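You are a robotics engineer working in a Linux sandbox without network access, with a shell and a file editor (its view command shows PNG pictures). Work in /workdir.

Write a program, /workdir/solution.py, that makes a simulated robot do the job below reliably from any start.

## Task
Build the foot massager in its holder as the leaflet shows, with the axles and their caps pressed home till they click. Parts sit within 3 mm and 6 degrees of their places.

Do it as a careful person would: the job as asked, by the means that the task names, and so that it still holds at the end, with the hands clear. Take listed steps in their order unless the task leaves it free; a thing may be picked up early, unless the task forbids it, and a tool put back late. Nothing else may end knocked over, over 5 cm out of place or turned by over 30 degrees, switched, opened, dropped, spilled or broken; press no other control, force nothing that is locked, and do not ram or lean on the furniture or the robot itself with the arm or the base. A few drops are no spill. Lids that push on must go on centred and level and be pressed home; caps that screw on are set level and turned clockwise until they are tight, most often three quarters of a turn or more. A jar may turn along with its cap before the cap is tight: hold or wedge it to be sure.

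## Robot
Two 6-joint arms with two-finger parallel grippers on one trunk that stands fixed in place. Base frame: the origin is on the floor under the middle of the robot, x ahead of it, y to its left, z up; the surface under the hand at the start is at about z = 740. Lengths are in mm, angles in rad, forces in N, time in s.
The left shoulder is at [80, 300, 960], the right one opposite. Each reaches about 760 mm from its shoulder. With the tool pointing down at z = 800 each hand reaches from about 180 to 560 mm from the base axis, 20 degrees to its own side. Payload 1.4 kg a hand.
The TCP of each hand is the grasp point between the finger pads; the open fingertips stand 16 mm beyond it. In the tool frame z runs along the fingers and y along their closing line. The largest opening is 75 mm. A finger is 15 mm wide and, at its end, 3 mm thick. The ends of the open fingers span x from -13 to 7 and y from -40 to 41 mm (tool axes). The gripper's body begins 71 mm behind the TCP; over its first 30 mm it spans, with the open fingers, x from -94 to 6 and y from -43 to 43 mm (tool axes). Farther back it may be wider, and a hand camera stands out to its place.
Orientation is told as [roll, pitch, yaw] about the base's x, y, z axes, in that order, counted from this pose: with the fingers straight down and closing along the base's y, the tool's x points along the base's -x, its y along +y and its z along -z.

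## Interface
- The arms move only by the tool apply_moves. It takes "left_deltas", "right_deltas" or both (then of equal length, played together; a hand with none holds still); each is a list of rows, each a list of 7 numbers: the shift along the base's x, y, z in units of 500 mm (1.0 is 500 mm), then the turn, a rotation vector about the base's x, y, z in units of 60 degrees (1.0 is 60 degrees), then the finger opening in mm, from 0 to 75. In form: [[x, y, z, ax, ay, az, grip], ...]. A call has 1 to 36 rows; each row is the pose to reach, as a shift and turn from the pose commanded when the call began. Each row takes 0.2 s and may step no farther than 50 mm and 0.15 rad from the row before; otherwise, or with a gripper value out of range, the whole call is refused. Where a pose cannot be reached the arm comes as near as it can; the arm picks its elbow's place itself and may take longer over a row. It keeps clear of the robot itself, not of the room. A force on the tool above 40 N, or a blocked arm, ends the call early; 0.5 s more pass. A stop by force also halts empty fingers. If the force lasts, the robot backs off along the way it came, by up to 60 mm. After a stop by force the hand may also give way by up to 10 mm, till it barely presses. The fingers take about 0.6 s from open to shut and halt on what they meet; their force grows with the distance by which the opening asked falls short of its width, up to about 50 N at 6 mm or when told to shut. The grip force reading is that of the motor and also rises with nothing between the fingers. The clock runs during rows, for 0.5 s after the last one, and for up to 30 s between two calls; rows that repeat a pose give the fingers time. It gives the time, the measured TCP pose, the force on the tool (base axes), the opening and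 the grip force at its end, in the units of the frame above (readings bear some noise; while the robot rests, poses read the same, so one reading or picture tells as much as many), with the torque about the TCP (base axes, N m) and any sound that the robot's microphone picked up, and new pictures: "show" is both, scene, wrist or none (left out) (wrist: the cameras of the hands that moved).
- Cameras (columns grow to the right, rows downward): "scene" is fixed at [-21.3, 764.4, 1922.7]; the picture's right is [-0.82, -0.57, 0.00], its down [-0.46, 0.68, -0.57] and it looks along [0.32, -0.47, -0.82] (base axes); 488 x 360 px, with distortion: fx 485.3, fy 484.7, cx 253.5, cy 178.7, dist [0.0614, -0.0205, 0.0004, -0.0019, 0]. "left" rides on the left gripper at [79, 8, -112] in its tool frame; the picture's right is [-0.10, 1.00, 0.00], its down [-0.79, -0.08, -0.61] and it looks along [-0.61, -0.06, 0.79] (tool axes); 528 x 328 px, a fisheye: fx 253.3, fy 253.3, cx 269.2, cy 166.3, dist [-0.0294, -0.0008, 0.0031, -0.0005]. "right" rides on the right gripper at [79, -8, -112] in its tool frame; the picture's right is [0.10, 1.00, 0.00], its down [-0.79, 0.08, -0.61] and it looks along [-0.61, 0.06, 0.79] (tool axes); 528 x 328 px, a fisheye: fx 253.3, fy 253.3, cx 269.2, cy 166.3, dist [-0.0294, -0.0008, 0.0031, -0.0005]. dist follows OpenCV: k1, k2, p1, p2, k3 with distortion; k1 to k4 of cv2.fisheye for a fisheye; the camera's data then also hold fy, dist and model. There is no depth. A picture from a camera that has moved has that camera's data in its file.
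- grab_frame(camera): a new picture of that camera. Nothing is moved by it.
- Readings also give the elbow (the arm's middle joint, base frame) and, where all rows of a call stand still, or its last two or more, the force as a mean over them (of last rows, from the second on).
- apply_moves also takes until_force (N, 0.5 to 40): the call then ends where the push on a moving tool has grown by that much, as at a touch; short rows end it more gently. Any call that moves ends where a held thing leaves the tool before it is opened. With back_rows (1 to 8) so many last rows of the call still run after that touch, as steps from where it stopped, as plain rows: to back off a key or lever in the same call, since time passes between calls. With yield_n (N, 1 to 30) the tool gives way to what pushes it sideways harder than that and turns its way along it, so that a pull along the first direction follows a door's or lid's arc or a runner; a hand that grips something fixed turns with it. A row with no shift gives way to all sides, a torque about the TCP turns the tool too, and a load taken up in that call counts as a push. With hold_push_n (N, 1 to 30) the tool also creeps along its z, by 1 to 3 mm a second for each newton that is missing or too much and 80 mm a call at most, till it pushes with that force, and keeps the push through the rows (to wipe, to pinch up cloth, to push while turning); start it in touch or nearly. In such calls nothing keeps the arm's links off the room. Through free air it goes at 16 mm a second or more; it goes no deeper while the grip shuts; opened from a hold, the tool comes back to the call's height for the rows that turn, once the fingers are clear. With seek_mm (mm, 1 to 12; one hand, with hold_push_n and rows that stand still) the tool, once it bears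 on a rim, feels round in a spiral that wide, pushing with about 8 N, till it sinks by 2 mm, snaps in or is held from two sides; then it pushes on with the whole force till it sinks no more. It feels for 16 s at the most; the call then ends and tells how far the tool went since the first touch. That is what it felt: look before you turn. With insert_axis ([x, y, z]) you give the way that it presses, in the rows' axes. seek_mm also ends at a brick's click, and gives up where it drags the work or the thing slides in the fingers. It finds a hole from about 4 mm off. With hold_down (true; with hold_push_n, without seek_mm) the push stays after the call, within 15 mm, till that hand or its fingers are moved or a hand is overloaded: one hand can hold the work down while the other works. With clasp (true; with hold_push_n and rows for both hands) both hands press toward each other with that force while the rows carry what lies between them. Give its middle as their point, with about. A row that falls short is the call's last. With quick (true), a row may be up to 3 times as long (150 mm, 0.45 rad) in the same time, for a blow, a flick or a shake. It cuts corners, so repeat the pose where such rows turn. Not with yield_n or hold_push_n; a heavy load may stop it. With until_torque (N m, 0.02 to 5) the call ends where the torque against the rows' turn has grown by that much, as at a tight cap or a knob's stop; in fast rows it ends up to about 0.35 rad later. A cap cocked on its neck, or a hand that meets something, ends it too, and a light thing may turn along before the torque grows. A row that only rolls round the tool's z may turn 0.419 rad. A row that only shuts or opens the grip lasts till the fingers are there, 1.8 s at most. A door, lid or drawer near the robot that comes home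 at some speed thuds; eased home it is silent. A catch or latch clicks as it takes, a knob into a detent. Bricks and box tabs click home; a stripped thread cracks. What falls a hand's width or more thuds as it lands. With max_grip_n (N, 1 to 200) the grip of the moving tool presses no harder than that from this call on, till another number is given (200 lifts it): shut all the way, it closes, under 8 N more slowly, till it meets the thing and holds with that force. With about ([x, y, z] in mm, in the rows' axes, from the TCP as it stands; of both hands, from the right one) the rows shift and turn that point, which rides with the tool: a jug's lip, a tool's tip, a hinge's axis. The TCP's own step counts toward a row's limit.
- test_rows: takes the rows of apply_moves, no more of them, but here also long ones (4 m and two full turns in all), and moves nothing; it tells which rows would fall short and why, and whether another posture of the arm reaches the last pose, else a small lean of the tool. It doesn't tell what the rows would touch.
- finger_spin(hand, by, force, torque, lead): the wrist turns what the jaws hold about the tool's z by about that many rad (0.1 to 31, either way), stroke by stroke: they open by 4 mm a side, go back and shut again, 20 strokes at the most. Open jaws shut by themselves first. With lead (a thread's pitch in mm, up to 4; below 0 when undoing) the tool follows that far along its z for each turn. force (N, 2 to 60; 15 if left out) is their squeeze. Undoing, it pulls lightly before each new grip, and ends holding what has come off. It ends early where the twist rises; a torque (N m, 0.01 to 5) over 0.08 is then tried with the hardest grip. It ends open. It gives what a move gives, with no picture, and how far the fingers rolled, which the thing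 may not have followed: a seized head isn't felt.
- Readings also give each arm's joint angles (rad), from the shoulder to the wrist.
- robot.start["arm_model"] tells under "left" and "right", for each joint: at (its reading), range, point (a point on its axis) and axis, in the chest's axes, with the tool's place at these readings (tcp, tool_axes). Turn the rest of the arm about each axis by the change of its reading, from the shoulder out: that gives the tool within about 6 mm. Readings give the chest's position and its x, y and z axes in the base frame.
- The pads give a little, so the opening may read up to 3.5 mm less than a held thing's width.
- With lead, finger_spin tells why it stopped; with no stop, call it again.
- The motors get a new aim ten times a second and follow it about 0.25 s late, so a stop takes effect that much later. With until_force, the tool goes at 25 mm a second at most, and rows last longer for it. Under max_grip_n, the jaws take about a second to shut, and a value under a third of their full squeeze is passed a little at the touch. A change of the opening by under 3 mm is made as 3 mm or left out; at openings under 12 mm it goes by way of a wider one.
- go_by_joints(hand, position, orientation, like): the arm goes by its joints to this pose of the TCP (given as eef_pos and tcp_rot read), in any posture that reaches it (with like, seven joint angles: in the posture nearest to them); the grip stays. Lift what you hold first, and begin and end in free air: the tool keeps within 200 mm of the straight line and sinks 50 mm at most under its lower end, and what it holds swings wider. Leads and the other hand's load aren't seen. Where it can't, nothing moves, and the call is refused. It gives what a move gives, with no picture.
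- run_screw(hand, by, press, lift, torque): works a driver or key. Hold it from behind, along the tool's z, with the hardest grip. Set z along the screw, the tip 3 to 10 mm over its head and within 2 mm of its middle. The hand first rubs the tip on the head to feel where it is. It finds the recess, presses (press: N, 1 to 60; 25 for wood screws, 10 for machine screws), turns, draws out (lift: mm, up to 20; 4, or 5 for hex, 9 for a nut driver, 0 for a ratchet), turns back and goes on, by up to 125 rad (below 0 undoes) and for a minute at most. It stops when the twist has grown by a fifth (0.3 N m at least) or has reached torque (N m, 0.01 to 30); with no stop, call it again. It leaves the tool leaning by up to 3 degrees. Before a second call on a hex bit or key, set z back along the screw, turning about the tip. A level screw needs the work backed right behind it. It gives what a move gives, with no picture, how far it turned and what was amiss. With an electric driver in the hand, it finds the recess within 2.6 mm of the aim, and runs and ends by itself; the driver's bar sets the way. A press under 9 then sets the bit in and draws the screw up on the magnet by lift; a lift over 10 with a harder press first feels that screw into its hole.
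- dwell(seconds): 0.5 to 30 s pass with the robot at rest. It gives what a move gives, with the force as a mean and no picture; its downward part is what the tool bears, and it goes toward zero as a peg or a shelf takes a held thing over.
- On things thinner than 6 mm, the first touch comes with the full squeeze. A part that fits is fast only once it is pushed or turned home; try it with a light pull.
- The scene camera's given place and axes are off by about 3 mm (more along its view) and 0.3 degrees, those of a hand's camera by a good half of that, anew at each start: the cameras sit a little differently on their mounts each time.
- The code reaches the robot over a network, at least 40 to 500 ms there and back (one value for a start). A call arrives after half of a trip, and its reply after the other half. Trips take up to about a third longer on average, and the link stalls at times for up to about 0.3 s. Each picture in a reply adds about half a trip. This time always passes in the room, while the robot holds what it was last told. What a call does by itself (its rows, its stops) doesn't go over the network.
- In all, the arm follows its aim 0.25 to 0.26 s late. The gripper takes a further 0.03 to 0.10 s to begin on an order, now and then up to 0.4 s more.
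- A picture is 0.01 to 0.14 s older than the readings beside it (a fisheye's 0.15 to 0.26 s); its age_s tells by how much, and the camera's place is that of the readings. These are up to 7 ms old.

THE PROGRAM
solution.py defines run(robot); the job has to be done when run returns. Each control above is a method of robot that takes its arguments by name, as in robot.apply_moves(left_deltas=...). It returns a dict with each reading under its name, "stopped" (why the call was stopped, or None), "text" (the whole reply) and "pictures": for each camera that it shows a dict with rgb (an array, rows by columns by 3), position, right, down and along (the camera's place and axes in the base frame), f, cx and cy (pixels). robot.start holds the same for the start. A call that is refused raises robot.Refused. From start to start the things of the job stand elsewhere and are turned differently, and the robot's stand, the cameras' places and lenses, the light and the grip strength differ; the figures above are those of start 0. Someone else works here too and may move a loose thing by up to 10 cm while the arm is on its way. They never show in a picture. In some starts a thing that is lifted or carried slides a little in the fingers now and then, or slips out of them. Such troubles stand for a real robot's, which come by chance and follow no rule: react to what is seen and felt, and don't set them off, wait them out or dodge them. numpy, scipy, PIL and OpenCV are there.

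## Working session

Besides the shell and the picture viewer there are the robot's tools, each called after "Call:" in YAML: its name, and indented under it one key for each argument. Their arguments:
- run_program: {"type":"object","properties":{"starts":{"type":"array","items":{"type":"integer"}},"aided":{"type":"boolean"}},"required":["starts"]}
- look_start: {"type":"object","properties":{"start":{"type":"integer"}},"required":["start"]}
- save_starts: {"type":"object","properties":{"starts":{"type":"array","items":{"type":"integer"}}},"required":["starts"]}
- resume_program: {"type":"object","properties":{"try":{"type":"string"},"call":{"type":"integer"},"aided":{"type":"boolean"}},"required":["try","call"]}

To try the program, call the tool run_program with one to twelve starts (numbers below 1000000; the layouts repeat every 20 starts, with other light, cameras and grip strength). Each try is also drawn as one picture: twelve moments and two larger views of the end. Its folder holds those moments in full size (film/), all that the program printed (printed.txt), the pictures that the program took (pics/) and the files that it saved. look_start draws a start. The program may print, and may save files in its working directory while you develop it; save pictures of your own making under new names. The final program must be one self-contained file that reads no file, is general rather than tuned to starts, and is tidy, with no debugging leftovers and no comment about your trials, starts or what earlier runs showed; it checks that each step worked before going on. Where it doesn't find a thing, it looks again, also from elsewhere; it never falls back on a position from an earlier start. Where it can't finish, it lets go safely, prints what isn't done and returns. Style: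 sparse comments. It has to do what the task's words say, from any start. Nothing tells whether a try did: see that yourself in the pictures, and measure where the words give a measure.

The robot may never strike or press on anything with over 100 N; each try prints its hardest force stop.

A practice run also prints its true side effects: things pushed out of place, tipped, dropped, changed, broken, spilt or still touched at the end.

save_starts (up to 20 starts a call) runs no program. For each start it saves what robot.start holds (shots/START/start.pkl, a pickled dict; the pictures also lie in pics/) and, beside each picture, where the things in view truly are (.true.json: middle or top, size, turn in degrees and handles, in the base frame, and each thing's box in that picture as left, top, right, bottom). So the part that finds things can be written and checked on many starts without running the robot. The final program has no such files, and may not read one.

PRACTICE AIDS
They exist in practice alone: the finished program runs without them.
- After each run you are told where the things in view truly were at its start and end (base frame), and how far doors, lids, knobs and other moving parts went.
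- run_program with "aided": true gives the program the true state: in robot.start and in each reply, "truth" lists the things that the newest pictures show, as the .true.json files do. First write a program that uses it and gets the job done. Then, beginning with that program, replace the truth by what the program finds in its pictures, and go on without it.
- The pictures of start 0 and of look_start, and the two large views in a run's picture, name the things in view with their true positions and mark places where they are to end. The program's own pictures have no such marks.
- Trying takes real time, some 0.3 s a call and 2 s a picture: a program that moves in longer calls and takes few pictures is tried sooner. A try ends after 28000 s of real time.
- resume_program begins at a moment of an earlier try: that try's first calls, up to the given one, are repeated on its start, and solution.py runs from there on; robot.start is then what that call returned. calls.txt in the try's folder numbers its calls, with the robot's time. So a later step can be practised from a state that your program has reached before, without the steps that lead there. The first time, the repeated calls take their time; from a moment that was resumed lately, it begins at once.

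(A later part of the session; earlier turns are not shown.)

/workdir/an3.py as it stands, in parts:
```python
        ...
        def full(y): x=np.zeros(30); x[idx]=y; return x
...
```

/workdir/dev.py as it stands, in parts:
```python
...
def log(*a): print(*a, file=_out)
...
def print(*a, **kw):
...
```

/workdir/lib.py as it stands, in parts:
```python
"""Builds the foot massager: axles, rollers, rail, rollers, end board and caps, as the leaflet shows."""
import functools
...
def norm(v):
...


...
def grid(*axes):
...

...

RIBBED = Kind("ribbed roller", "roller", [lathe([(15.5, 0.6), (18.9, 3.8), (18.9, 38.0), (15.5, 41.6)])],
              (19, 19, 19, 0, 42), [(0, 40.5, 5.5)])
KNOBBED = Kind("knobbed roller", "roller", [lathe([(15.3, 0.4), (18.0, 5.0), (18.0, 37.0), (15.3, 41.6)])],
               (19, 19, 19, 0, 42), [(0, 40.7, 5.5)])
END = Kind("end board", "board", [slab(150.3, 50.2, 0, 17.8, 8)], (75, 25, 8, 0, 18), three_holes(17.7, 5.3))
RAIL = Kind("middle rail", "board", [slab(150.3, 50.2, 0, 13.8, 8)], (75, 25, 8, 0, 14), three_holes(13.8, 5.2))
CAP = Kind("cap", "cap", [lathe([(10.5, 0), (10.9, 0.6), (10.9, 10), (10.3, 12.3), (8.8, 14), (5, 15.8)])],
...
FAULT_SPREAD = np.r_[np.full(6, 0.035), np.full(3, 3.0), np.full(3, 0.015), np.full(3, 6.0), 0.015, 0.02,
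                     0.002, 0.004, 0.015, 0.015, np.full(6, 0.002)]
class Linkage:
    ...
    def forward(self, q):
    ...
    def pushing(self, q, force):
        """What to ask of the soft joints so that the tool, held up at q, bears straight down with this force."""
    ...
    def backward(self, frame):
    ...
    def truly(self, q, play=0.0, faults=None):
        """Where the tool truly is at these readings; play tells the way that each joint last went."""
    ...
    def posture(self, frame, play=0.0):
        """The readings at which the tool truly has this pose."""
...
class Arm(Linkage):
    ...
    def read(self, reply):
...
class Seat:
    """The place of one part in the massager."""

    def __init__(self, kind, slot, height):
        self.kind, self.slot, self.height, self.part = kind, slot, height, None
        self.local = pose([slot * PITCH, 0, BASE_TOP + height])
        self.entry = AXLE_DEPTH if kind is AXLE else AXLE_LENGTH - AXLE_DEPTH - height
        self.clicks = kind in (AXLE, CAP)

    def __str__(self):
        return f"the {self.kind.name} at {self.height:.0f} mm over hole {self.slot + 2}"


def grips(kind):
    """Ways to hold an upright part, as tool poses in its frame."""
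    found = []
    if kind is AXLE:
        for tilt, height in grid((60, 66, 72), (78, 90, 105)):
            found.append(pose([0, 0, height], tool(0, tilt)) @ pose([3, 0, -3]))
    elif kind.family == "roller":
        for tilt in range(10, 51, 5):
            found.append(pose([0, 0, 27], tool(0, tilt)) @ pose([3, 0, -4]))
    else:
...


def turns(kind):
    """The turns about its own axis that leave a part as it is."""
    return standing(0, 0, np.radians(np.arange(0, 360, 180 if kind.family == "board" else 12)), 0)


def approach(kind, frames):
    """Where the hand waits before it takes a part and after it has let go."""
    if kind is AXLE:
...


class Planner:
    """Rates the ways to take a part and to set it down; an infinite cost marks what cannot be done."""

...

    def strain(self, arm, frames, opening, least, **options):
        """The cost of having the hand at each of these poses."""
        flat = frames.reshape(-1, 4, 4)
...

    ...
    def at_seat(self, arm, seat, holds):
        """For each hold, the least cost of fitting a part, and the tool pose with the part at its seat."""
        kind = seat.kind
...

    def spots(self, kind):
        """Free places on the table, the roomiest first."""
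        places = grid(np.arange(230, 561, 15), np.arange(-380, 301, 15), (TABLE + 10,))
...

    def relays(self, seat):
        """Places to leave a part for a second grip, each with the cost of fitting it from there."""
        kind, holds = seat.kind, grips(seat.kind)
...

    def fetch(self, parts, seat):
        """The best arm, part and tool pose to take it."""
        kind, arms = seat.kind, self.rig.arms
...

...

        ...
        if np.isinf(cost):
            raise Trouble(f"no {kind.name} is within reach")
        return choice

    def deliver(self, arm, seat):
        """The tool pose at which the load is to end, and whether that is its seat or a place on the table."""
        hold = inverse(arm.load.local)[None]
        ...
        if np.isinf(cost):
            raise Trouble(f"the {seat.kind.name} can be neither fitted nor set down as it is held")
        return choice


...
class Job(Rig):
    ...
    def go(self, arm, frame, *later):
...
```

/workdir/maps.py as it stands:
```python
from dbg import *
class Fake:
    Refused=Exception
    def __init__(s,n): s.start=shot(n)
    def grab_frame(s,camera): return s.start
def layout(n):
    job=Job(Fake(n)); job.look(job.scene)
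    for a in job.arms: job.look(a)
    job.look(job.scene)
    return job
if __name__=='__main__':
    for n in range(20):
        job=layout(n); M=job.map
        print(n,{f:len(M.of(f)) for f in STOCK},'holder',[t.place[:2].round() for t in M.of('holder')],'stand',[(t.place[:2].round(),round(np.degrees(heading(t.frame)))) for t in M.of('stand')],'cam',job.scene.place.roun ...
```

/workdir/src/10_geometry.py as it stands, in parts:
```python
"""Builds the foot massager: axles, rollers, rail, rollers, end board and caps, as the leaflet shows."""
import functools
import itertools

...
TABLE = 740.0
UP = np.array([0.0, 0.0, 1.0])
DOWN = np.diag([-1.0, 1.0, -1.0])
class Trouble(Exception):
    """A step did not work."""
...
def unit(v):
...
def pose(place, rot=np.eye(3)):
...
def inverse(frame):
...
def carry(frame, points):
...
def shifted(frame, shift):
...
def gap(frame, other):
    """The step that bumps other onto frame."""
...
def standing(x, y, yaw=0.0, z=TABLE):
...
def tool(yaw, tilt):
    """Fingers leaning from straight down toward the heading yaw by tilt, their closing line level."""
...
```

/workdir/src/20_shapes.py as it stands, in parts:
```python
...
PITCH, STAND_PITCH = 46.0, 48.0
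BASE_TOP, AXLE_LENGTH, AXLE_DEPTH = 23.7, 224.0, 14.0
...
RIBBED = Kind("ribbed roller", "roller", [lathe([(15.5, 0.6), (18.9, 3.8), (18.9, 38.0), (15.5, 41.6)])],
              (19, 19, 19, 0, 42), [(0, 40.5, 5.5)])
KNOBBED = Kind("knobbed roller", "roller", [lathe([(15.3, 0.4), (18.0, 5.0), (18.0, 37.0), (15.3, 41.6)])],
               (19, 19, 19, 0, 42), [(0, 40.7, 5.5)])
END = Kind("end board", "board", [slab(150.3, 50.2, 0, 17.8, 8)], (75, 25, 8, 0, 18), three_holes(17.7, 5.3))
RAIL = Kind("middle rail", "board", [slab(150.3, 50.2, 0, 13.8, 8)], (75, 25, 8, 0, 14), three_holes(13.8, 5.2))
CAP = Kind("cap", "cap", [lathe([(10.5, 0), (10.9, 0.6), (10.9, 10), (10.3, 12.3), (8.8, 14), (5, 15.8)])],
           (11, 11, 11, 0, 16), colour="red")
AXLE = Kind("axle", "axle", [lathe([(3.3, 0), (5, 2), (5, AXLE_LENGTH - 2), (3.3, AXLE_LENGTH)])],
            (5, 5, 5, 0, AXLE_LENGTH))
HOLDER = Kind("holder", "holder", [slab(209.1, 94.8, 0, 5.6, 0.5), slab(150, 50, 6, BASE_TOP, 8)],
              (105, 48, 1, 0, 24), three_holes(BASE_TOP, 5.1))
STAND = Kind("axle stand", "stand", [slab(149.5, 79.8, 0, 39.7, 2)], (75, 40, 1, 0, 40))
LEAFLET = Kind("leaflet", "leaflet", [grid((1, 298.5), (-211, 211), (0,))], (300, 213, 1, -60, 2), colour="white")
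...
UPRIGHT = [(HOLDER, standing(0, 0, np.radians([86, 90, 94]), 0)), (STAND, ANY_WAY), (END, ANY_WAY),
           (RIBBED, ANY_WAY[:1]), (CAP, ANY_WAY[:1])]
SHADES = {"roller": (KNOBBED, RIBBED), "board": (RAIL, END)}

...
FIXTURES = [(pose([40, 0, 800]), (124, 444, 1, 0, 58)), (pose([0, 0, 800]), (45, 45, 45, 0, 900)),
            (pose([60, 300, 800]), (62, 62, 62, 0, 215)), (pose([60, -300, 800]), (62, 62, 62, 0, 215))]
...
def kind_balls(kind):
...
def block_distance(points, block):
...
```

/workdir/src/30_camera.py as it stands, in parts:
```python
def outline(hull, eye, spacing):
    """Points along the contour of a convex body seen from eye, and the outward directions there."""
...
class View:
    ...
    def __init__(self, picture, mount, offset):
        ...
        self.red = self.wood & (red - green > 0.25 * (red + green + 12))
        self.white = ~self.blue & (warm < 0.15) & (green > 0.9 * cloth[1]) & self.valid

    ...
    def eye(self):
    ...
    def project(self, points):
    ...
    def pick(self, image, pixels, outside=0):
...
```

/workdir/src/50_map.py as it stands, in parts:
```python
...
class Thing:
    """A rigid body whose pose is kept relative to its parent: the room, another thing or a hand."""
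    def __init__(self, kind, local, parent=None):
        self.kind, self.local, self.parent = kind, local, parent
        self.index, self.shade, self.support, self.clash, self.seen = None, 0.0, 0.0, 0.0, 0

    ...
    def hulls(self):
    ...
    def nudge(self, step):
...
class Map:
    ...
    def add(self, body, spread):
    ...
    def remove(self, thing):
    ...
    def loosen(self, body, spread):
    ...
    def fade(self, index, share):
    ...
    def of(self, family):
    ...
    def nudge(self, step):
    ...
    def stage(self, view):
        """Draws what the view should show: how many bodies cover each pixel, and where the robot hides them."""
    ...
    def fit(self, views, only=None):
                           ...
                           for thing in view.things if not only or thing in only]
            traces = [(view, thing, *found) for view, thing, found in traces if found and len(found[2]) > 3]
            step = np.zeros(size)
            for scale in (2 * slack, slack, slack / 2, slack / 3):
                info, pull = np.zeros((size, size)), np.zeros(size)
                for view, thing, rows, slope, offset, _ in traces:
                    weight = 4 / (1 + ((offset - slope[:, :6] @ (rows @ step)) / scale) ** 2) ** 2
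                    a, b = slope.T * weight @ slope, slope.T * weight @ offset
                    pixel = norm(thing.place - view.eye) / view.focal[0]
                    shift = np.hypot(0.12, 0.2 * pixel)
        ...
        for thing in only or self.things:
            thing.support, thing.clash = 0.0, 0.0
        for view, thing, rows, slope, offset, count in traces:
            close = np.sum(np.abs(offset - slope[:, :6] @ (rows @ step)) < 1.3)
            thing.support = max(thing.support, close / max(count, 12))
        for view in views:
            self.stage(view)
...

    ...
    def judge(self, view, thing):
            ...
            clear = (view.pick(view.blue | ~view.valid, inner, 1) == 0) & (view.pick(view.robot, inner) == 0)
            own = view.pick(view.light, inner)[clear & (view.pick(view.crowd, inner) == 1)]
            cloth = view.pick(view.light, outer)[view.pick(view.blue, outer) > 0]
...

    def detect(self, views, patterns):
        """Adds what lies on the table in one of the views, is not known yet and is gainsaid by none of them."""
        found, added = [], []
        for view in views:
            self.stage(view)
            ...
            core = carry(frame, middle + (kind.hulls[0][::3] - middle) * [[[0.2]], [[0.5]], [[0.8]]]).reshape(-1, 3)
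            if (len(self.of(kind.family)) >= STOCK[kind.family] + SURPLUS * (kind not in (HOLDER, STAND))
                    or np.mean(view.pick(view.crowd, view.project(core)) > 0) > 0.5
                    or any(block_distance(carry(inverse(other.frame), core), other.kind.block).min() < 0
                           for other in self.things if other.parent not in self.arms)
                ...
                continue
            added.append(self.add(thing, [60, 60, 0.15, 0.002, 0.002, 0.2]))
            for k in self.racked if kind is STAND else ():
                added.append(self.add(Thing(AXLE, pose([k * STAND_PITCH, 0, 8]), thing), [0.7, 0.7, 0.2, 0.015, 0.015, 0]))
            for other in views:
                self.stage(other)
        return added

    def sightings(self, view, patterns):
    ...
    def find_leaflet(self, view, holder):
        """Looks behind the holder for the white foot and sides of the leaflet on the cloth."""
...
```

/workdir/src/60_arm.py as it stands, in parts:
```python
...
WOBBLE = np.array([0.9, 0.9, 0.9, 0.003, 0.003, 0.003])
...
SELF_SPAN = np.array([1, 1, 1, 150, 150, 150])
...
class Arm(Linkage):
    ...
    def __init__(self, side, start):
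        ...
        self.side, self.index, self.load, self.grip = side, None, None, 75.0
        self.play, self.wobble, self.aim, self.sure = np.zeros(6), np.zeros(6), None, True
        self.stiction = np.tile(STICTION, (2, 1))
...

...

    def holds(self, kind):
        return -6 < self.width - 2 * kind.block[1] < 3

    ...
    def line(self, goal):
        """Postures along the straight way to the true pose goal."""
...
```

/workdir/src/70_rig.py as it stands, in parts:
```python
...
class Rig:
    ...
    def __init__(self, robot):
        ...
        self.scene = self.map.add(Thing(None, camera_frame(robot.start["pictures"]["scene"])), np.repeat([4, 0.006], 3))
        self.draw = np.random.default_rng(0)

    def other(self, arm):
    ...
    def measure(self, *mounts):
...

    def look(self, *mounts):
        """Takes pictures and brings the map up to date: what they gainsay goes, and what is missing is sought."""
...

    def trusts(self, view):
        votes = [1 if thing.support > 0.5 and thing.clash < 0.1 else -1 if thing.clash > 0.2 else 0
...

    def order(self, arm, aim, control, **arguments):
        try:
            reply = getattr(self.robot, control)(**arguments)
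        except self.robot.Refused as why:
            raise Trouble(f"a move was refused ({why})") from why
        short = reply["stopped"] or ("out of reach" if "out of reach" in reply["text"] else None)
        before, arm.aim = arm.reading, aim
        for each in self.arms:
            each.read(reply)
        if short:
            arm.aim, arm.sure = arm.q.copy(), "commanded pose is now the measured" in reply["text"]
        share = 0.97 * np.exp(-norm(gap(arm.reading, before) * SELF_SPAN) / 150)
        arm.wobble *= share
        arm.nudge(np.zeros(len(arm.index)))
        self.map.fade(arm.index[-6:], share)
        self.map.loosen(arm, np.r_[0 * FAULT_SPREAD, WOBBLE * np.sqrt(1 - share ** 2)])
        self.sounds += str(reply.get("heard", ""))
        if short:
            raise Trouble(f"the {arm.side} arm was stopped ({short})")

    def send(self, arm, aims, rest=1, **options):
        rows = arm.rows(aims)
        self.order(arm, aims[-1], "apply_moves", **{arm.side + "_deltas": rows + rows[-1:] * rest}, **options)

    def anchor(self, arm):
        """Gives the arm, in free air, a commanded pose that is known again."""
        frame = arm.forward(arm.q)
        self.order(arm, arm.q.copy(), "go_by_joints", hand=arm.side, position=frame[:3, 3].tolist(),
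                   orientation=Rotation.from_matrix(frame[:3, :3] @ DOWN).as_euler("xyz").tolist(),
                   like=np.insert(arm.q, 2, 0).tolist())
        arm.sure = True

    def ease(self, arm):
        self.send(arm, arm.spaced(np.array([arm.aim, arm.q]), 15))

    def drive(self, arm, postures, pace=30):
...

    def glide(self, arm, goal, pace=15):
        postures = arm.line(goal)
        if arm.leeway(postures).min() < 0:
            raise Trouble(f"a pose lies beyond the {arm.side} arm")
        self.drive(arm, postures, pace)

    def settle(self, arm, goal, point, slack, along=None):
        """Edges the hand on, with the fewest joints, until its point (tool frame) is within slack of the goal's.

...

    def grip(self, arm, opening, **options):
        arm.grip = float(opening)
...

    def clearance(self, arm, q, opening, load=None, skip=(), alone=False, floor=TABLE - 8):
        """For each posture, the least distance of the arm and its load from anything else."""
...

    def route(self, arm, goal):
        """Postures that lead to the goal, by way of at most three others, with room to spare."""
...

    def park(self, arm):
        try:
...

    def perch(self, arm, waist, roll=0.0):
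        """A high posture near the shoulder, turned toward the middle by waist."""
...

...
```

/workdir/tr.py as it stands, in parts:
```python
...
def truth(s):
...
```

```bash
cd /workdir && cat > an15.py <<'E'
from maps import *
rows=[]
for s in (1,2,4,5,6,7):
    T=[t for t in truth(s) if 'roller' in t['name'] or t['name'] in('middle rail','end board')]
    for l in open(f'runs/018_start{s}/shade.txt'):
        w=l.split(); v=np.array(w[3:],float)
        t=min(T,key=lambda t:norm(np.array(t['centre'][:2])-v[:2]))
        if norm(np.array(t['centre'][:2])-v[:2])<12 and ('roller' in t['name'])==(w[1]=='roller'): rows.append((s,t['name'],w[2]!='scene',v[2],v[3:6],v[6:9],v[9:12],tuple(t['centre'])))
import matplotlib; matplotlib.use('Agg'); import matplotlib.pyplot as P
f,ax=P.subplots(2,3,figsize=(16,9))
for name,c in (('ribbed roller','orange'),('knobbed roller','k'),('end board','g'),('middle rail','r')):
  for k,hand in enumerate((False,True)):
    R=[r for r in rows if r[1]==name and r[2]==hand]; o=np.array([r[4] for r in R]); lc=np.array([r[5] for r in R]); gc=np.array([r[6] for r in R])
    b=np.log(o.mean(1)/lc.mean(1)); 
    ax[k,0].scatter(b,(o[:,1]-o[:,2])/(o[:,0]-o[:,2]),s=6,c=c); ax[k,1].scatter(b,np.log(o[:,1]/o[:,0]*lc[:,0]/lc[:,1]),s=6,c=c); ax[k,2].scatter(b,np.log(o.mean(1)/gc.mean(1)),s=6,c=c)
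ax[0,0].set_title('hue');ax[0,1].set_title('G/R rel');ax[0,2].set_title('global');
for a in ax.flat: a.grid()
P.tight_layout(); P.savefig('v/a.png',dpi=80)
E
python3 an15.py
```

```text
Traceback (most recent call last):
  File "/workdir/an15.py", line 9, in <module>
    import matplotlib; matplotlib.use('Agg'); import matplotlib.pyplot as P
    ^^^^^^^^^^^^^^^^^
ModuleNotFoundError: No module named 'matplotlib'
```

View /workdir/v/a.png

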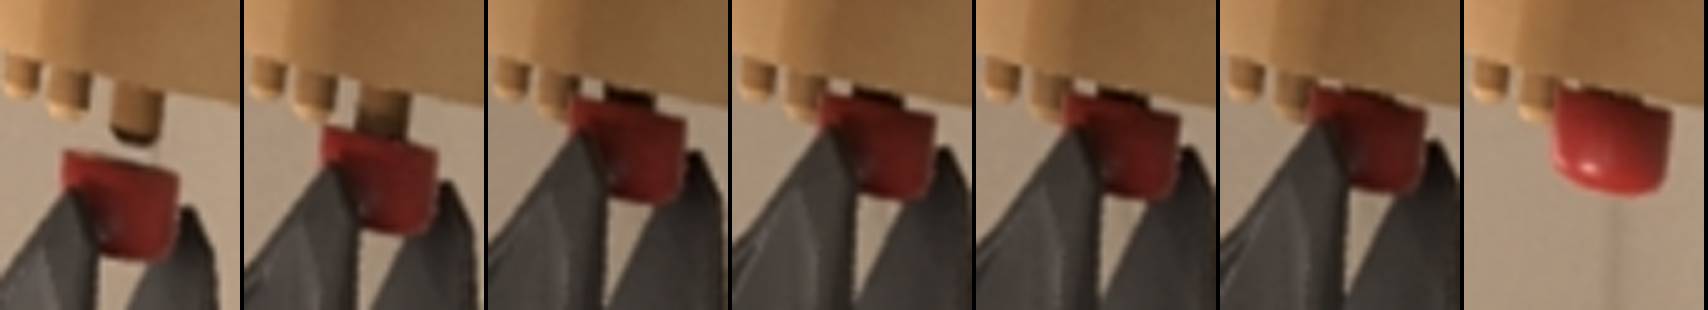

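```bash
cd /workdir && python3 - <<'E'
s=open('an15.py').read().split('import matplotlib')[0]
s+='''
for name in ('ribbed roller','knobbed roller','end board','middle rail'):
  for hand in (False,True):
    R=[r for r in rows if r[1]==name and r[2]==hand]; o=np.array([r[4] for r in R]); lc=np.array([r[5] for r in R]); gc=np.array([r[6] for r in R])
    pc=lambda x:np.percentile(x,[0,2,50,98,100]).round(2)
    print(name[:4],int(hand),len(R),'loc',pc(np.log(o.mean(1)/lc.mean(1))),'glob',pc(np.log(o.mean(1)/gc.mean(1))),'hue',pc((o[:,1]-o[:,2])/(o[:,0]-o[:,2])))
'''
open('an15.py','w').write(s)
E
python3 an15.py
```

```text
ribb 0 188 loc [0.23 0.3  0.46 0.62 0.7 ] glob [-0.07  0.15  0.46  0.85  0.88] hue [0.53 0.54 0.63 0.68 0.68]
ribb 1 364 loc [-0.07  0.15  0.4   0.61  0.68] glob [-0.09  0.01  0.4   0.67  0.76] hue [0.49 0.54 0.62 0.67 0.69]
knob 0 185 loc [-0.65 -0.49 -0.31  0.17  0.22] glob [-0.89 -0.8  -0.29 -0.01  0.06] hue [0.25 0.33 0.41 0.5  0.5 ]
knob 1 363 loc [-0.71 -0.69 -0.34  0.25  0.74] glob [-0.81 -0.67 -0.35 -0.03  0.14] hue [0.   0.31 0.42 0.5  0.53]
end  0 36 loc [-0.01  0.23  0.47  0.6   0.6 ] glob [0.23 0.33 0.76 0.84 0.84] hue [0.63 0.63 0.66 0.74 0.74]
end  1 63 loc [0.05 0.09 0.4  0.7  0.91] glob [0.2  0.26 0.57 0.72 0.73] hue [0.62 0.62 0.66 0.73 0.74]
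midd 0 48 loc [-0.52 -0.48 -0.31 -0.02  0.36] glob [-0.89 -0.87 -0.4  -0.01  0.04] hue [0.36 0.37 0.43 0.51 0.6 ]
midd 1 80 loc [-0.61 -0.57 -0.34  0.26  0.57] glob [-0.85 -0.84 -0.32  0.18  0.51] hue [0.3  0.32 0.42 0.49 0.5 ]
```

```bash
cd /workdir && cp -r src /tmp/src_v1 && python3 - <<'E'
def sub(p,a,b,n=1):
    s=open(p).read(); assert s.count(a)>=1,(p,a); open(p,'w').write(s.replace(a,b) if n==0 else s.replace(a,b,n))
p='src/50_map.py'
sub(p,"self.index, self.shade, self.support, self.clash, self.seen = None, 0.0, 0.0, 0.0, 0",
      "self.index, self.shade, self.support, self.clash = None, 0.0, 0.0, 0.0\n        self.seen, self.shown, self.strikes = 0, 0, 0")
sub(p,"""            traces = [(view, thing, *found) for view, thing, found in traces if found and len(found[2]) > 3]
""","""            traces = [(view, thing, *found) for view, thing, found in traces if found]
""")
sub(p,"""                for view, thing, rows, slope, offset, _ in traces:
                    weight""","""                for view, thing, rows, slope, offset, _ in traces:
                    if len(offset) < 4:
                        continue
                    weight""")
sub(p,"""            thing.support, thing.clash = 0.0, 0.0
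""","""            thing.support, thing.clash, thing.shown = 0.0, 0.0, 0
""")
sub(p,"""            thing.support = max(thing.support, close / max(count, 12))
""","""            thing.support, thing.shown = max(thing.support, close / max(count, 12)), max(thing.shown, count)
""")
s=open(p).read(); a=s.index("            own = view.pick(view.light, inner)[clear &"); b=s.index("    def detect(")
s=s[:a]+'''            own = inner[clear & (view.pick(view.crowd, inner) == 1)]
            cloth = view.pick(view.light, outer)[view.pick(view.blue, outer) > 0]
            if len(own) > 5 and len(cloth) > 5:
                red, green, blue = (np.percentile(view.pick(plane, own), 60) for plane in cv2.split(view.rgb))
                hue = (green - blue) / max(red - blue, 5)
                light = np.log(((red + green + blue) / 3 + 1) ** 2 / np.percentile(cloth, 70) / view.cloth)
                thing.shade += np.clip((hue - 0.52) / 0.1 + (light - 0.15) / 0.8, -1.5, 1.5)
                thing.kind = SHADES[thing.kind.family][int(thing.shade > 0)]

    @staticmethod
    def fringe(view, thing):
        """The share of the thing's outline that borders on wood which nothing accounts for."""
        points, outward = outline(thing.hulls()[0], view.eye, 2.0 / view.focal[0])
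        outer = view.project(points + 3.5 * norm(thing.place - view.eye) / view.focal[0] * outward)
        return np.mean(view.pick(view.wood & (cv2.dilate(view.crowd, np.ones((3, 3))) == 0) & (view.robot == 0), outer))

'''+s[b:]
open(p,'w').write(s)
sub(p,"""                    or np.mean(view.pick(view.crowd, view.project(core)) > 0) > 0.5
""","""                    or np.mean(view.pick(view.crowd | view.robot * (kind is not HOLDER), view.project(core)) > 0) > 0.5
""")
sub(p,"""        found, added = [], []
""","""        found, added = [], {}
""")
sub(p,"""            added.append(self.add(thing, [60, 60, 0.15, 0.002, 0.002, 0.2]))
            for k in self.racked if kind is STAND else ():
                added.append(self.add(Thing(AXLE, pose([k * STAND_PITCH, 0, 8]), thing), [0.7, 0.7, 0.2, 0.015, 0.015, 0]))
            for other in views:
                self.stage(other)
        return added
""","""            added[self.add(thing, [60, 60, 0.15, 0.002, 0.002, 0.2])] = view
            for k in self.racked if kind is STAND else ():
                self.add(Thing(AXLE, pose([k * STAND_PITCH, 0, 8]), thing), [0.7, 0.7, 0.2, 0.015, 0.015, 0])
            for other in views:
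                self.stage(other)
        if added:
            self.fit(views, [thing for thing in self.things if thing in added or thing.parent in added])
        for thing, view in added.items():
            if thing.support < 0.3 or self.fringe(view, thing) > 0.25:
                self.remove(thing)
""")
p='src/30_camera.py'
sub(p,"""        self.white = ~self.blue""","""        self.cloth = np.median(self.light[self.blue]) if self.blue.any() else cloth[1]
        self.white = ~self.blue""")

p='src/70_rig.py'
s=open(p).read(); a=s.index("    def look("); b=s.index("    def trusts(")
s=s[:a]+'''    def look(self, mount):
        """Takes a picture and brings the map up to date: what it gainsays goes, and what is new is added."""
        view, = self.measure(mount)
        if mount is not self.scene and not self.trusts(view):
            return
        for thing in [thing for thing in self.map.things if not thing.parent and thing is not self.work.parent]:
            thing.strikes = 0 if thing.support > 0.5 else thing.strikes + (thing.shown > 20 and thing.support < 0.3)
            if (thing.clash > 0.2 or thing.strikes > 2) and thing.kind is not LEAFLET:
                self.map.remove(thing)
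        self.map.detect([view], [(kind, rests) for kind, rests in UPRIGHT if not (kind in FITTINGS and self.map.of(kind.family))])
        if self.map.of("holder") and not self.map.of("leaflet"):
            self.map.find_leaflet(view, self.map.of("holder")[0])

'''+s[b:]
a=s.index("    def order("); b=s.index("    def ease(")
s=s[:a]+'''    def order(self, arm, aim, control, **arguments):
        try:
            reply = getattr(self.robot, control)(**arguments)
        except self.robot.Refused as why:
            raise Trouble(f"a move was refused ({why})") from why
        short = reply["stopped"] or ("out of reach" if "out of reach" in reply["text"] else None)
        before, arm.aim = arm.reading, aim
        for each in self.arms:
            each.read(reply)
        share = 0.97 * np.exp(-norm(gap(arm.reading, before) * SELF_SPAN) / 150)
        arm.wobble *= share
        arm.nudge(np.zeros(len(arm.index)))
        self.map.fade(arm.index[-6:], share)
        self.map.loosen(arm, np.r_[0 * FAULT_SPREAD, WOBBLE * np.sqrt(1 - share ** 2)])
        self.sounds += str(reply.get("heard", ""))
        if short:
            arm.aim, arm.adrift = arm.q.copy(), True
            raise Trouble(f"the {arm.side} arm was stopped ({short})")

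    def send(self, arm, aims, rest=1):
        if arm.adrift:
            self.anchor(arm)
        rows = arm.rows(aims)
        self.order(arm, aims[-1], "apply_moves", **{arm.side + "_deltas": rows + rows[-1:] * rest})

    def anchor(self, arm):
        """After a stop the commanded pose is not known; a move on the spot sets it anew."""
        frame = arm.forward(arm.q)
        with contextlib.suppress(Trouble):
            self.order(arm, arm.q.copy(), "go_by_joints", hand=arm.side, position=frame[:3, 3].tolist(),
                       orientation=Rotation.from_matrix(frame[:3, :3] @ DOWN).as_euler("xyz").tolist(),
                       like=np.insert(arm.q, 2, 0).tolist())
        arm.adrift = False

'''+s[b:]
a=s.index("    def glide("); b=s.index("    def settle(")
s=s[:a]+'''    def glide(self, arm, goal, pace=15):
        """Moves the hand straight to the goal, or as far as it reaches."""
        postures = arm.line(goal)
        postures = postures[np.cumprod(arm.leeway(postures) > min(arm.leeway(arm.angles) - 0.005, 0.03)) > 0]
        if len(postures):
            self.drive(arm, postures, pace)

'''+s[b:]
a=s.index("    def grip("); b=s.index("    def clearance(")
s=s[:a]+'''    def grip(self, arm, opening):
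        arm.grip = float(opening)
        try:
            self.send(arm, arm.aim[None])
        except Trouble:
            self.send(arm, arm.aim[None])

'''+s[b:]
a=s.index("    def park("); b=s.index("    def perch(")
s=s[:a]+'''    def park(self, arm, waist=-25):
        if np.abs(arm.angles - self.perch(arm, waist)).max() < 0.05:
            return
        try:
            self.drive(arm, self.route(arm, self.perch(arm, waist)))
        except Blocked:
            for each in (self.other(arm), arm):
                self.drive(each, self.route(each, self.perch(each, waist if each is arm else -25)))

    def asides(self, arm):
        """Two perches, well apart, that hide the least of the table from the scene camera."""
        waists = np.arange(-80, 21, 10)
        spots = grid(np.arange(220, 641, 35), np.arange(-560, 561, 40), (TABLE + 20,))
        centres, radii = arm.balls(np.array([self.perch(arm, waist) for waist in waists]), 75)
        misses = norm(np.cross(centres[:, radii > 10, None] - self.scene.place, unit(spots - self.scene.place)))
        hidden = (misses < radii[radii > 10, None] + 10).any(1) @ np.exp(-(spots[:, 1] / 450) ** 2) + np.abs(waists + 25) / 50
        best = waists[hidden.argmin()]
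        return best, waists[(hidden + 1e3 * (np.abs(waists - best) < 45)).argmin()]

'''+s[b:]
s=s.replace('''        self.draw = np.random.default_rng(0)
''','''        self.work = Thing(None, np.eye(4))
        self.draw = np.random.default_rng(0)
''')
open(p,'w').write(s)
sub('src/60_arm.py',"self.play, self.wobble, self.aim, self.sure = np.zeros(6), np.zeros(6), None, True","self.play, self.wobble, self.aim, self.adrift = np.zeros(6), np.zeros(6), None, False")
sub('src/10_geometry.py',"import functools\n","import contextlib\nimport functools\n")
sub('src/20_shapes.py','SHADES = {','FITTINGS = (HOLDER, STAND)\nSHADES = {')
sub('src/50_map.py',"(kind not in (HOLDER, STAND))","(kind not in FITTINGS)")
E
cat > src/80_plan.py <<'E'
# The leaflet's steps: what goes on the three axles, and how high above the base board.
STEPS = [((AXLE,) * 3, -AXLE_DEPTH), ((RIBBED, KNOBBED, RIBBED), 0), ((KNOBBED, RIBBED, KNOBBED), 42), ((RAIL,), 84),
         ((KNOBBED, RIBBED, KNOBBED), 98), ((RIBBED, KNOBBED, RIBBED), 140), ((END,), 182), ((CAP,) * 3, 201)]
OPENING = {"axle": 34, "roller": 58, "board": 70, "cap": 42}
PUSH = {AXLE: 42, CAP: 30}
HOVER, THREAD = 30.0, 30.0


class Seat:
    """The place of one part in the massager."""

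    def __init__(self, kind, slot, height):
        self.kind, self.slot, self.height, self.part, self.done = kind, slot, height, None, False
        self.local = pose([slot * PITCH, 0, BASE_TOP + height])
        self.entry = AXLE_DEPTH if kind is AXLE else AXLE_LENGTH - AXLE_DEPTH - height
        self.clicks = kind in PUSH

    def __str__(self):
        return f"the {self.kind.name} at {self.height:.0f} mm over hole {self.slot + 2}"


def grips(kind):
    """Ways to hold an upright part, as tool poses in its frame."""
    found = []
    if kind is AXLE:
        for tilt, height in grid((60, 66, 72), (78, 90, 105)):
            found.append(pose([0, 0, height], tool(0, tilt)) @ pose([3, 0, -3]))
    elif kind.family == "roller":
        for tilt in range(10, 51, 5):
            found.append(pose([0, 0, 27], tool(0, tilt)) @ pose([3, 0, -4]))
    else:
        for tilt, along in grid(range(0, 51, 5), (0,) if kind is CAP else (-60, -23, 0, 23)):
            height = 2 + 5 * (np.cos(np.radians(tilt)) + np.sin(np.radians(tilt)))
            found.append(pose([along, 0, height], tool(0, tilt)) @ pose([-2, 0, -11]))
    return np.array(found)


def turns(kind):
    """The turns about its own axis that leave a part as it is."""
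    return standing(0, 0, np.radians(np.arange(0, 360, 180 if kind.family == "board" else 12)), 0)


def approach(kind, frames):
    """Where the hand waits before it takes a part and after it has let go."""
    if kind is AXLE:
        return shifted(frames, -45 * unit(frames[..., :3, 2] * [1, 1, 0]) + 10 * UP)
    return shifted(frames, {"roller": 55, "board": 45, "cap": 36}[kind.family] * UP)


def cheapest(cost, frames):
    best = np.arange(len(cost)), cost.argmin(1)
    return cost[best], frames[best]


class Planner:
    """Rates the ways to take a part and to set it down; an infinite cost marks what cannot be done."""

    def __init__(self, rig):
        self.rig, self.whim = rig, 0.0

    def strain(self, arm, frames, opening, least, **options):
        """The cost of having the hand at each of these poses."""
        flat = frames.reshape(-1, 4, 4)
        cost = np.full(len(flat), np.inf)
        near = np.flatnonzero(arm.leeway(arm.backward(flat)) > -0.1) if len(flat) else []
        if len(near):
            q = arm.posture(flat[near])
            leeway = arm.leeway(q)
            good = (leeway > 0.06) & (norm(gap(arm.truly(q), flat[near]) * SELF_SPAN) < 1)
            if good.any():
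                room = self.rig.clearance(arm, q[good], opening, alone=True, **options) - least
                cost[near[good]] = np.where(room > 0, 3 * np.exp(-np.abs(room) / 4) + 3 * np.exp(-leeway[good] / 0.12), np.inf)
        return (cost + self.whim * self.rig.draw.random(len(cost))).reshape(frames.shape[:-2])

    def weakness(self, arm, kind, frames, cost):
        """The cost with what it adds that the hand cannot press hard at a pose."""
        good = np.isfinite(cost)
        if kind in PUSH and good.any():
            lack = np.maximum(PUSH[kind] - arm.might(arm.posture(frames[good])), 0)
            cost[good] += lack * (0.25 if kind is AXLE else 0.6)
        return cost

    def around(self, arm, kind, frame, holds, part=None):
        """The cost and the tool pose of each way to take or leave a part at this frame."""
        frames = frame @ turns(kind)[None] @ holds[:, None]
        cost = np.zeros(frames.shape[:2])
        for way in (frames, approach(kind, frames), shifted(frames, (30 if kind is CAP else 50) * UP)):
            good = np.isfinite(cost)
            cost[good] = np.maximum(cost[good], self.strain(arm, way[good], OPENING[kind.family], 3, skip=[part]))
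        return cost, frames

    def at_table(self, arm, kind, frame, holds, part=None):
        return cheapest(*self.around(arm, kind, frame, holds, part))

    def at_seat(self, arm, seat, holds):
        """For each hold, the least cost of fitting a part, and the tool pose with the part at its seat."""
        kind = seat.kind
        frames = self.rig.work.frame @ seat.local @ turns(kind)[None] @ holds[:, None]
        cost = np.zeros(frames.shape[:2])
        for rise, least in ((seat.entry + HOVER, 6), (seat.entry, 4), (max(seat.entry - THREAD - 6, 0), 2)):
            good = np.isfinite(cost)
            here = self.strain(arm, shifted(frames[good], rise * UP), 2 * kind.block[1] + 12, least)
            cost[good] = np.maximum(cost[good], here)
        return cheapest(self.weakness(arm, kind, frames, cost), frames)

    def spots(self, kind):
        """Free places on the table, the roomiest first."""
        places = grid(np.arange(230, 561, 15), np.arange(-380, 301, 15), (TABLE + 10,))
        room = np.min([block_distance(carry(inverse(thing.frame), places), thing.kind.block)
                       for thing in self.rig.map.things if thing.parent not in self.rig.arms], 0)
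        balls, found = kind_balls(kind), []
        while room.max() > kind.block[1] + 16 and len(found) < 30:
            place = places[room.argmax()]
            room[norm(places - place) < 45] = 0
            for yaw in np.radians(np.arange(0, 180, 30)) if kind.family == "board" else (0.0,):
                frame = standing(*place[:2], yaw)
                if all((block_distance(carry(inverse(thing.frame) @ frame, balls[:, :3]), thing.kind.block)
                        - balls[:, 3]).min() > 14 for thing in self.rig.map.things if thing.parent not in self.rig.arms):
                    found.append(frame)
        return found

    def relays(self, seat):
        """Places to leave a part for a second grip, each with the cost of fitting it from there."""
        kind, holds = seat.kind, grips(seat.kind)
        ends = {arm: self.at_seat(arm, seat, holds)[0] for arm in self.rig.arms}
        for spot in self.spots(kind) if kind is not AXLE else ():
            there = {arm: self.at_table(arm, kind, spot, holds)[0] for arm in ends}
            yield spot, there, min((there[arm] + ends[arm]).min() for arm in ends) + 2.5

    def fetch(self, parts, seat):
        """The best arm, part and tool pose to take it."""
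        kind, arms = seat.kind, self.rig.arms
        holds = grips(kind)
        starts = [(arm, part, *self.at_table(arm, kind, part.frame, holds, part)) for arm in arms for part in parts]

        def ways(onward):
            return [((cost + onward[arm]).min(), arm, part, frames[(cost + onward[arm]).argmin()])
                    for arm, part, cost, frames in starts]

        options = ways({arm: self.at_seat(arm, seat, holds)[0] for arm in arms})
        if min([option[0] for option in options], default=0) > 3:
            for _, there, rest in self.relays(seat):
                options += ways({arm: there[arm] + rest for arm in arms})
        return self.choose(options, f"no {kind.name} is within reach")

    def deliver(self, arm, seat):
        """The tool pose at which the load is to end, and whether that is its seat or a place on the table."""
        hold = inverse(arm.load.local)[None]
        cost, frames = self.at_seat(arm, seat, hold)
        options = [(cost[0], frames[0], True)]
        for spot, _, rest in self.relays(seat) if cost[0] > 3 else ():
            cost, frames = self.at_table(arm, seat.kind, spot, hold)
            options.append((cost[0] + rest, frames[0], False))
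        return self.choose(options, f"the {seat.kind.name} can be neither fitted nor set down as it is held")

    def take_over(self, part):
        """The arm and tool pose that are best for pressing home a part that already stands in its seat."""
        options = []
        for arm in self.rig.arms:
            cost, frames = self.around(arm, part.kind, part.frame, grips(part.kind), part)
            options += zip(*cheapest(self.weakness(arm, part.kind, frames, cost / 2), frames), itertools.repeat(arm))
        return self.choose(options, f"the {part.kind.name} cannot be gripped for pressing")

    @staticmethod
    def choose(options, complaint):
        cost, *choice = min(options, key=lambda option: option[0], default=[np.inf])
        if np.isinf(cost):
            raise Trouble(complaint)
        return choice
E
python3 - <<'E'
def sub(p,a,b):
    s=open(p).read(); assert s.count(a)==1,(p,a); open(p,'w').write(s.replace(a,b))
sub('/workdir/src/60_arm.py','''    def holds(self, kind):''','''    def might(self, q):
        """For each posture, the hardest push whose aim is free and near enough not to count as a blocked arm."""
        forces = np.arange(12, 43, 2)
        aims = self.pushing(q, forces[:, None, None]).reshape(-1, 6)
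        strain = gap(self.forward(aims), np.tile(self.forward(q), (len(forces), 1, 1)))
        centres, radii = self.balls(aims, 30)
        some = (radii > 10) | (np.arange(len(radii)) % 6 == 0)
        room = np.min([(block_distance(carry(inverse(frame), centres[:, some]), block) - radii[some]).min(1)
                       for frame, block in FIXTURES], 0)
        good = (norm(strain[:, :3]) < 205) & (norm(strain[:, 3:]) < 0.68) & (room > 14) & (self.leeway(aims) > 0.03)
        return 10 + 2 * np.cumprod(good.reshape(len(forces), -1), 0).sum(0)

    def holds(self, kind):''')
E
```

```text
(no output)
```

```bash
cd /workdir && ls && cat build.py && wc -l src/*
```

```text
an1.py
an10.py
an11.py
an12.py
an13.py
an14.py
an15.py
an2.py
an3.py
an4.py
an5.py
an6.py
an6b.py
an7.py
an8.py
an9.py
build.py
cam.py
crop.py
dbg.py
dev.py
exp1.py
exp2.py
exp3.py
exp4.py
exp5.py
exp6.py
exp7.py
exp8.py
fit0.py
hand0.py
kin.py
lg.py
lib.py
maps.py
mont.py
mv.py
pics
probe_base.py
rect.py
runs
shots
solution.py
src
start0
t1.py
t2.py
t3.py
t4.py
t5.py
t6.py
t7.py
tr.py
v
import glob,sys,base64,zlib
def source(upto='99'):
    return '\n\n\n'.join(open(f).read().strip('\n') for f in sorted(glob.glob('/workdir/src/*.py')) if f.split('/')[-1][:2]<=upto)+'\n'
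if __name__=='__main__':
    s=source()
    for extra in sys.argv[1:]:
        if extra.endswith('.pkl'): s+='\n\nimport base64,zlib,io\nSTATE=io.BytesIO(zlib.decompress(base64.b64decode(%r)))\n'%base64.b64encode(zlib.compress(open(extra,'rb').read()))
        else: s+='\n\n'+open(extra).read()
    open('/workdir/solution.py','w').write(s)
    compile(s,'solution.py','exec')
    open('/workdir/lib.py','w').write(source())
    print(len(s.split('\n')),'lines')
  110 src/10_geometry.py
   93 src/20_shapes.py
  136 src/30_camera.py
   91 src/40_kinematics.py
  378 src/50_map.py
  138 src/60_arm.py
  247 src/70_rig.py
  169 src/80_plan.py
  256 src/90_job.py
 1618 total
```

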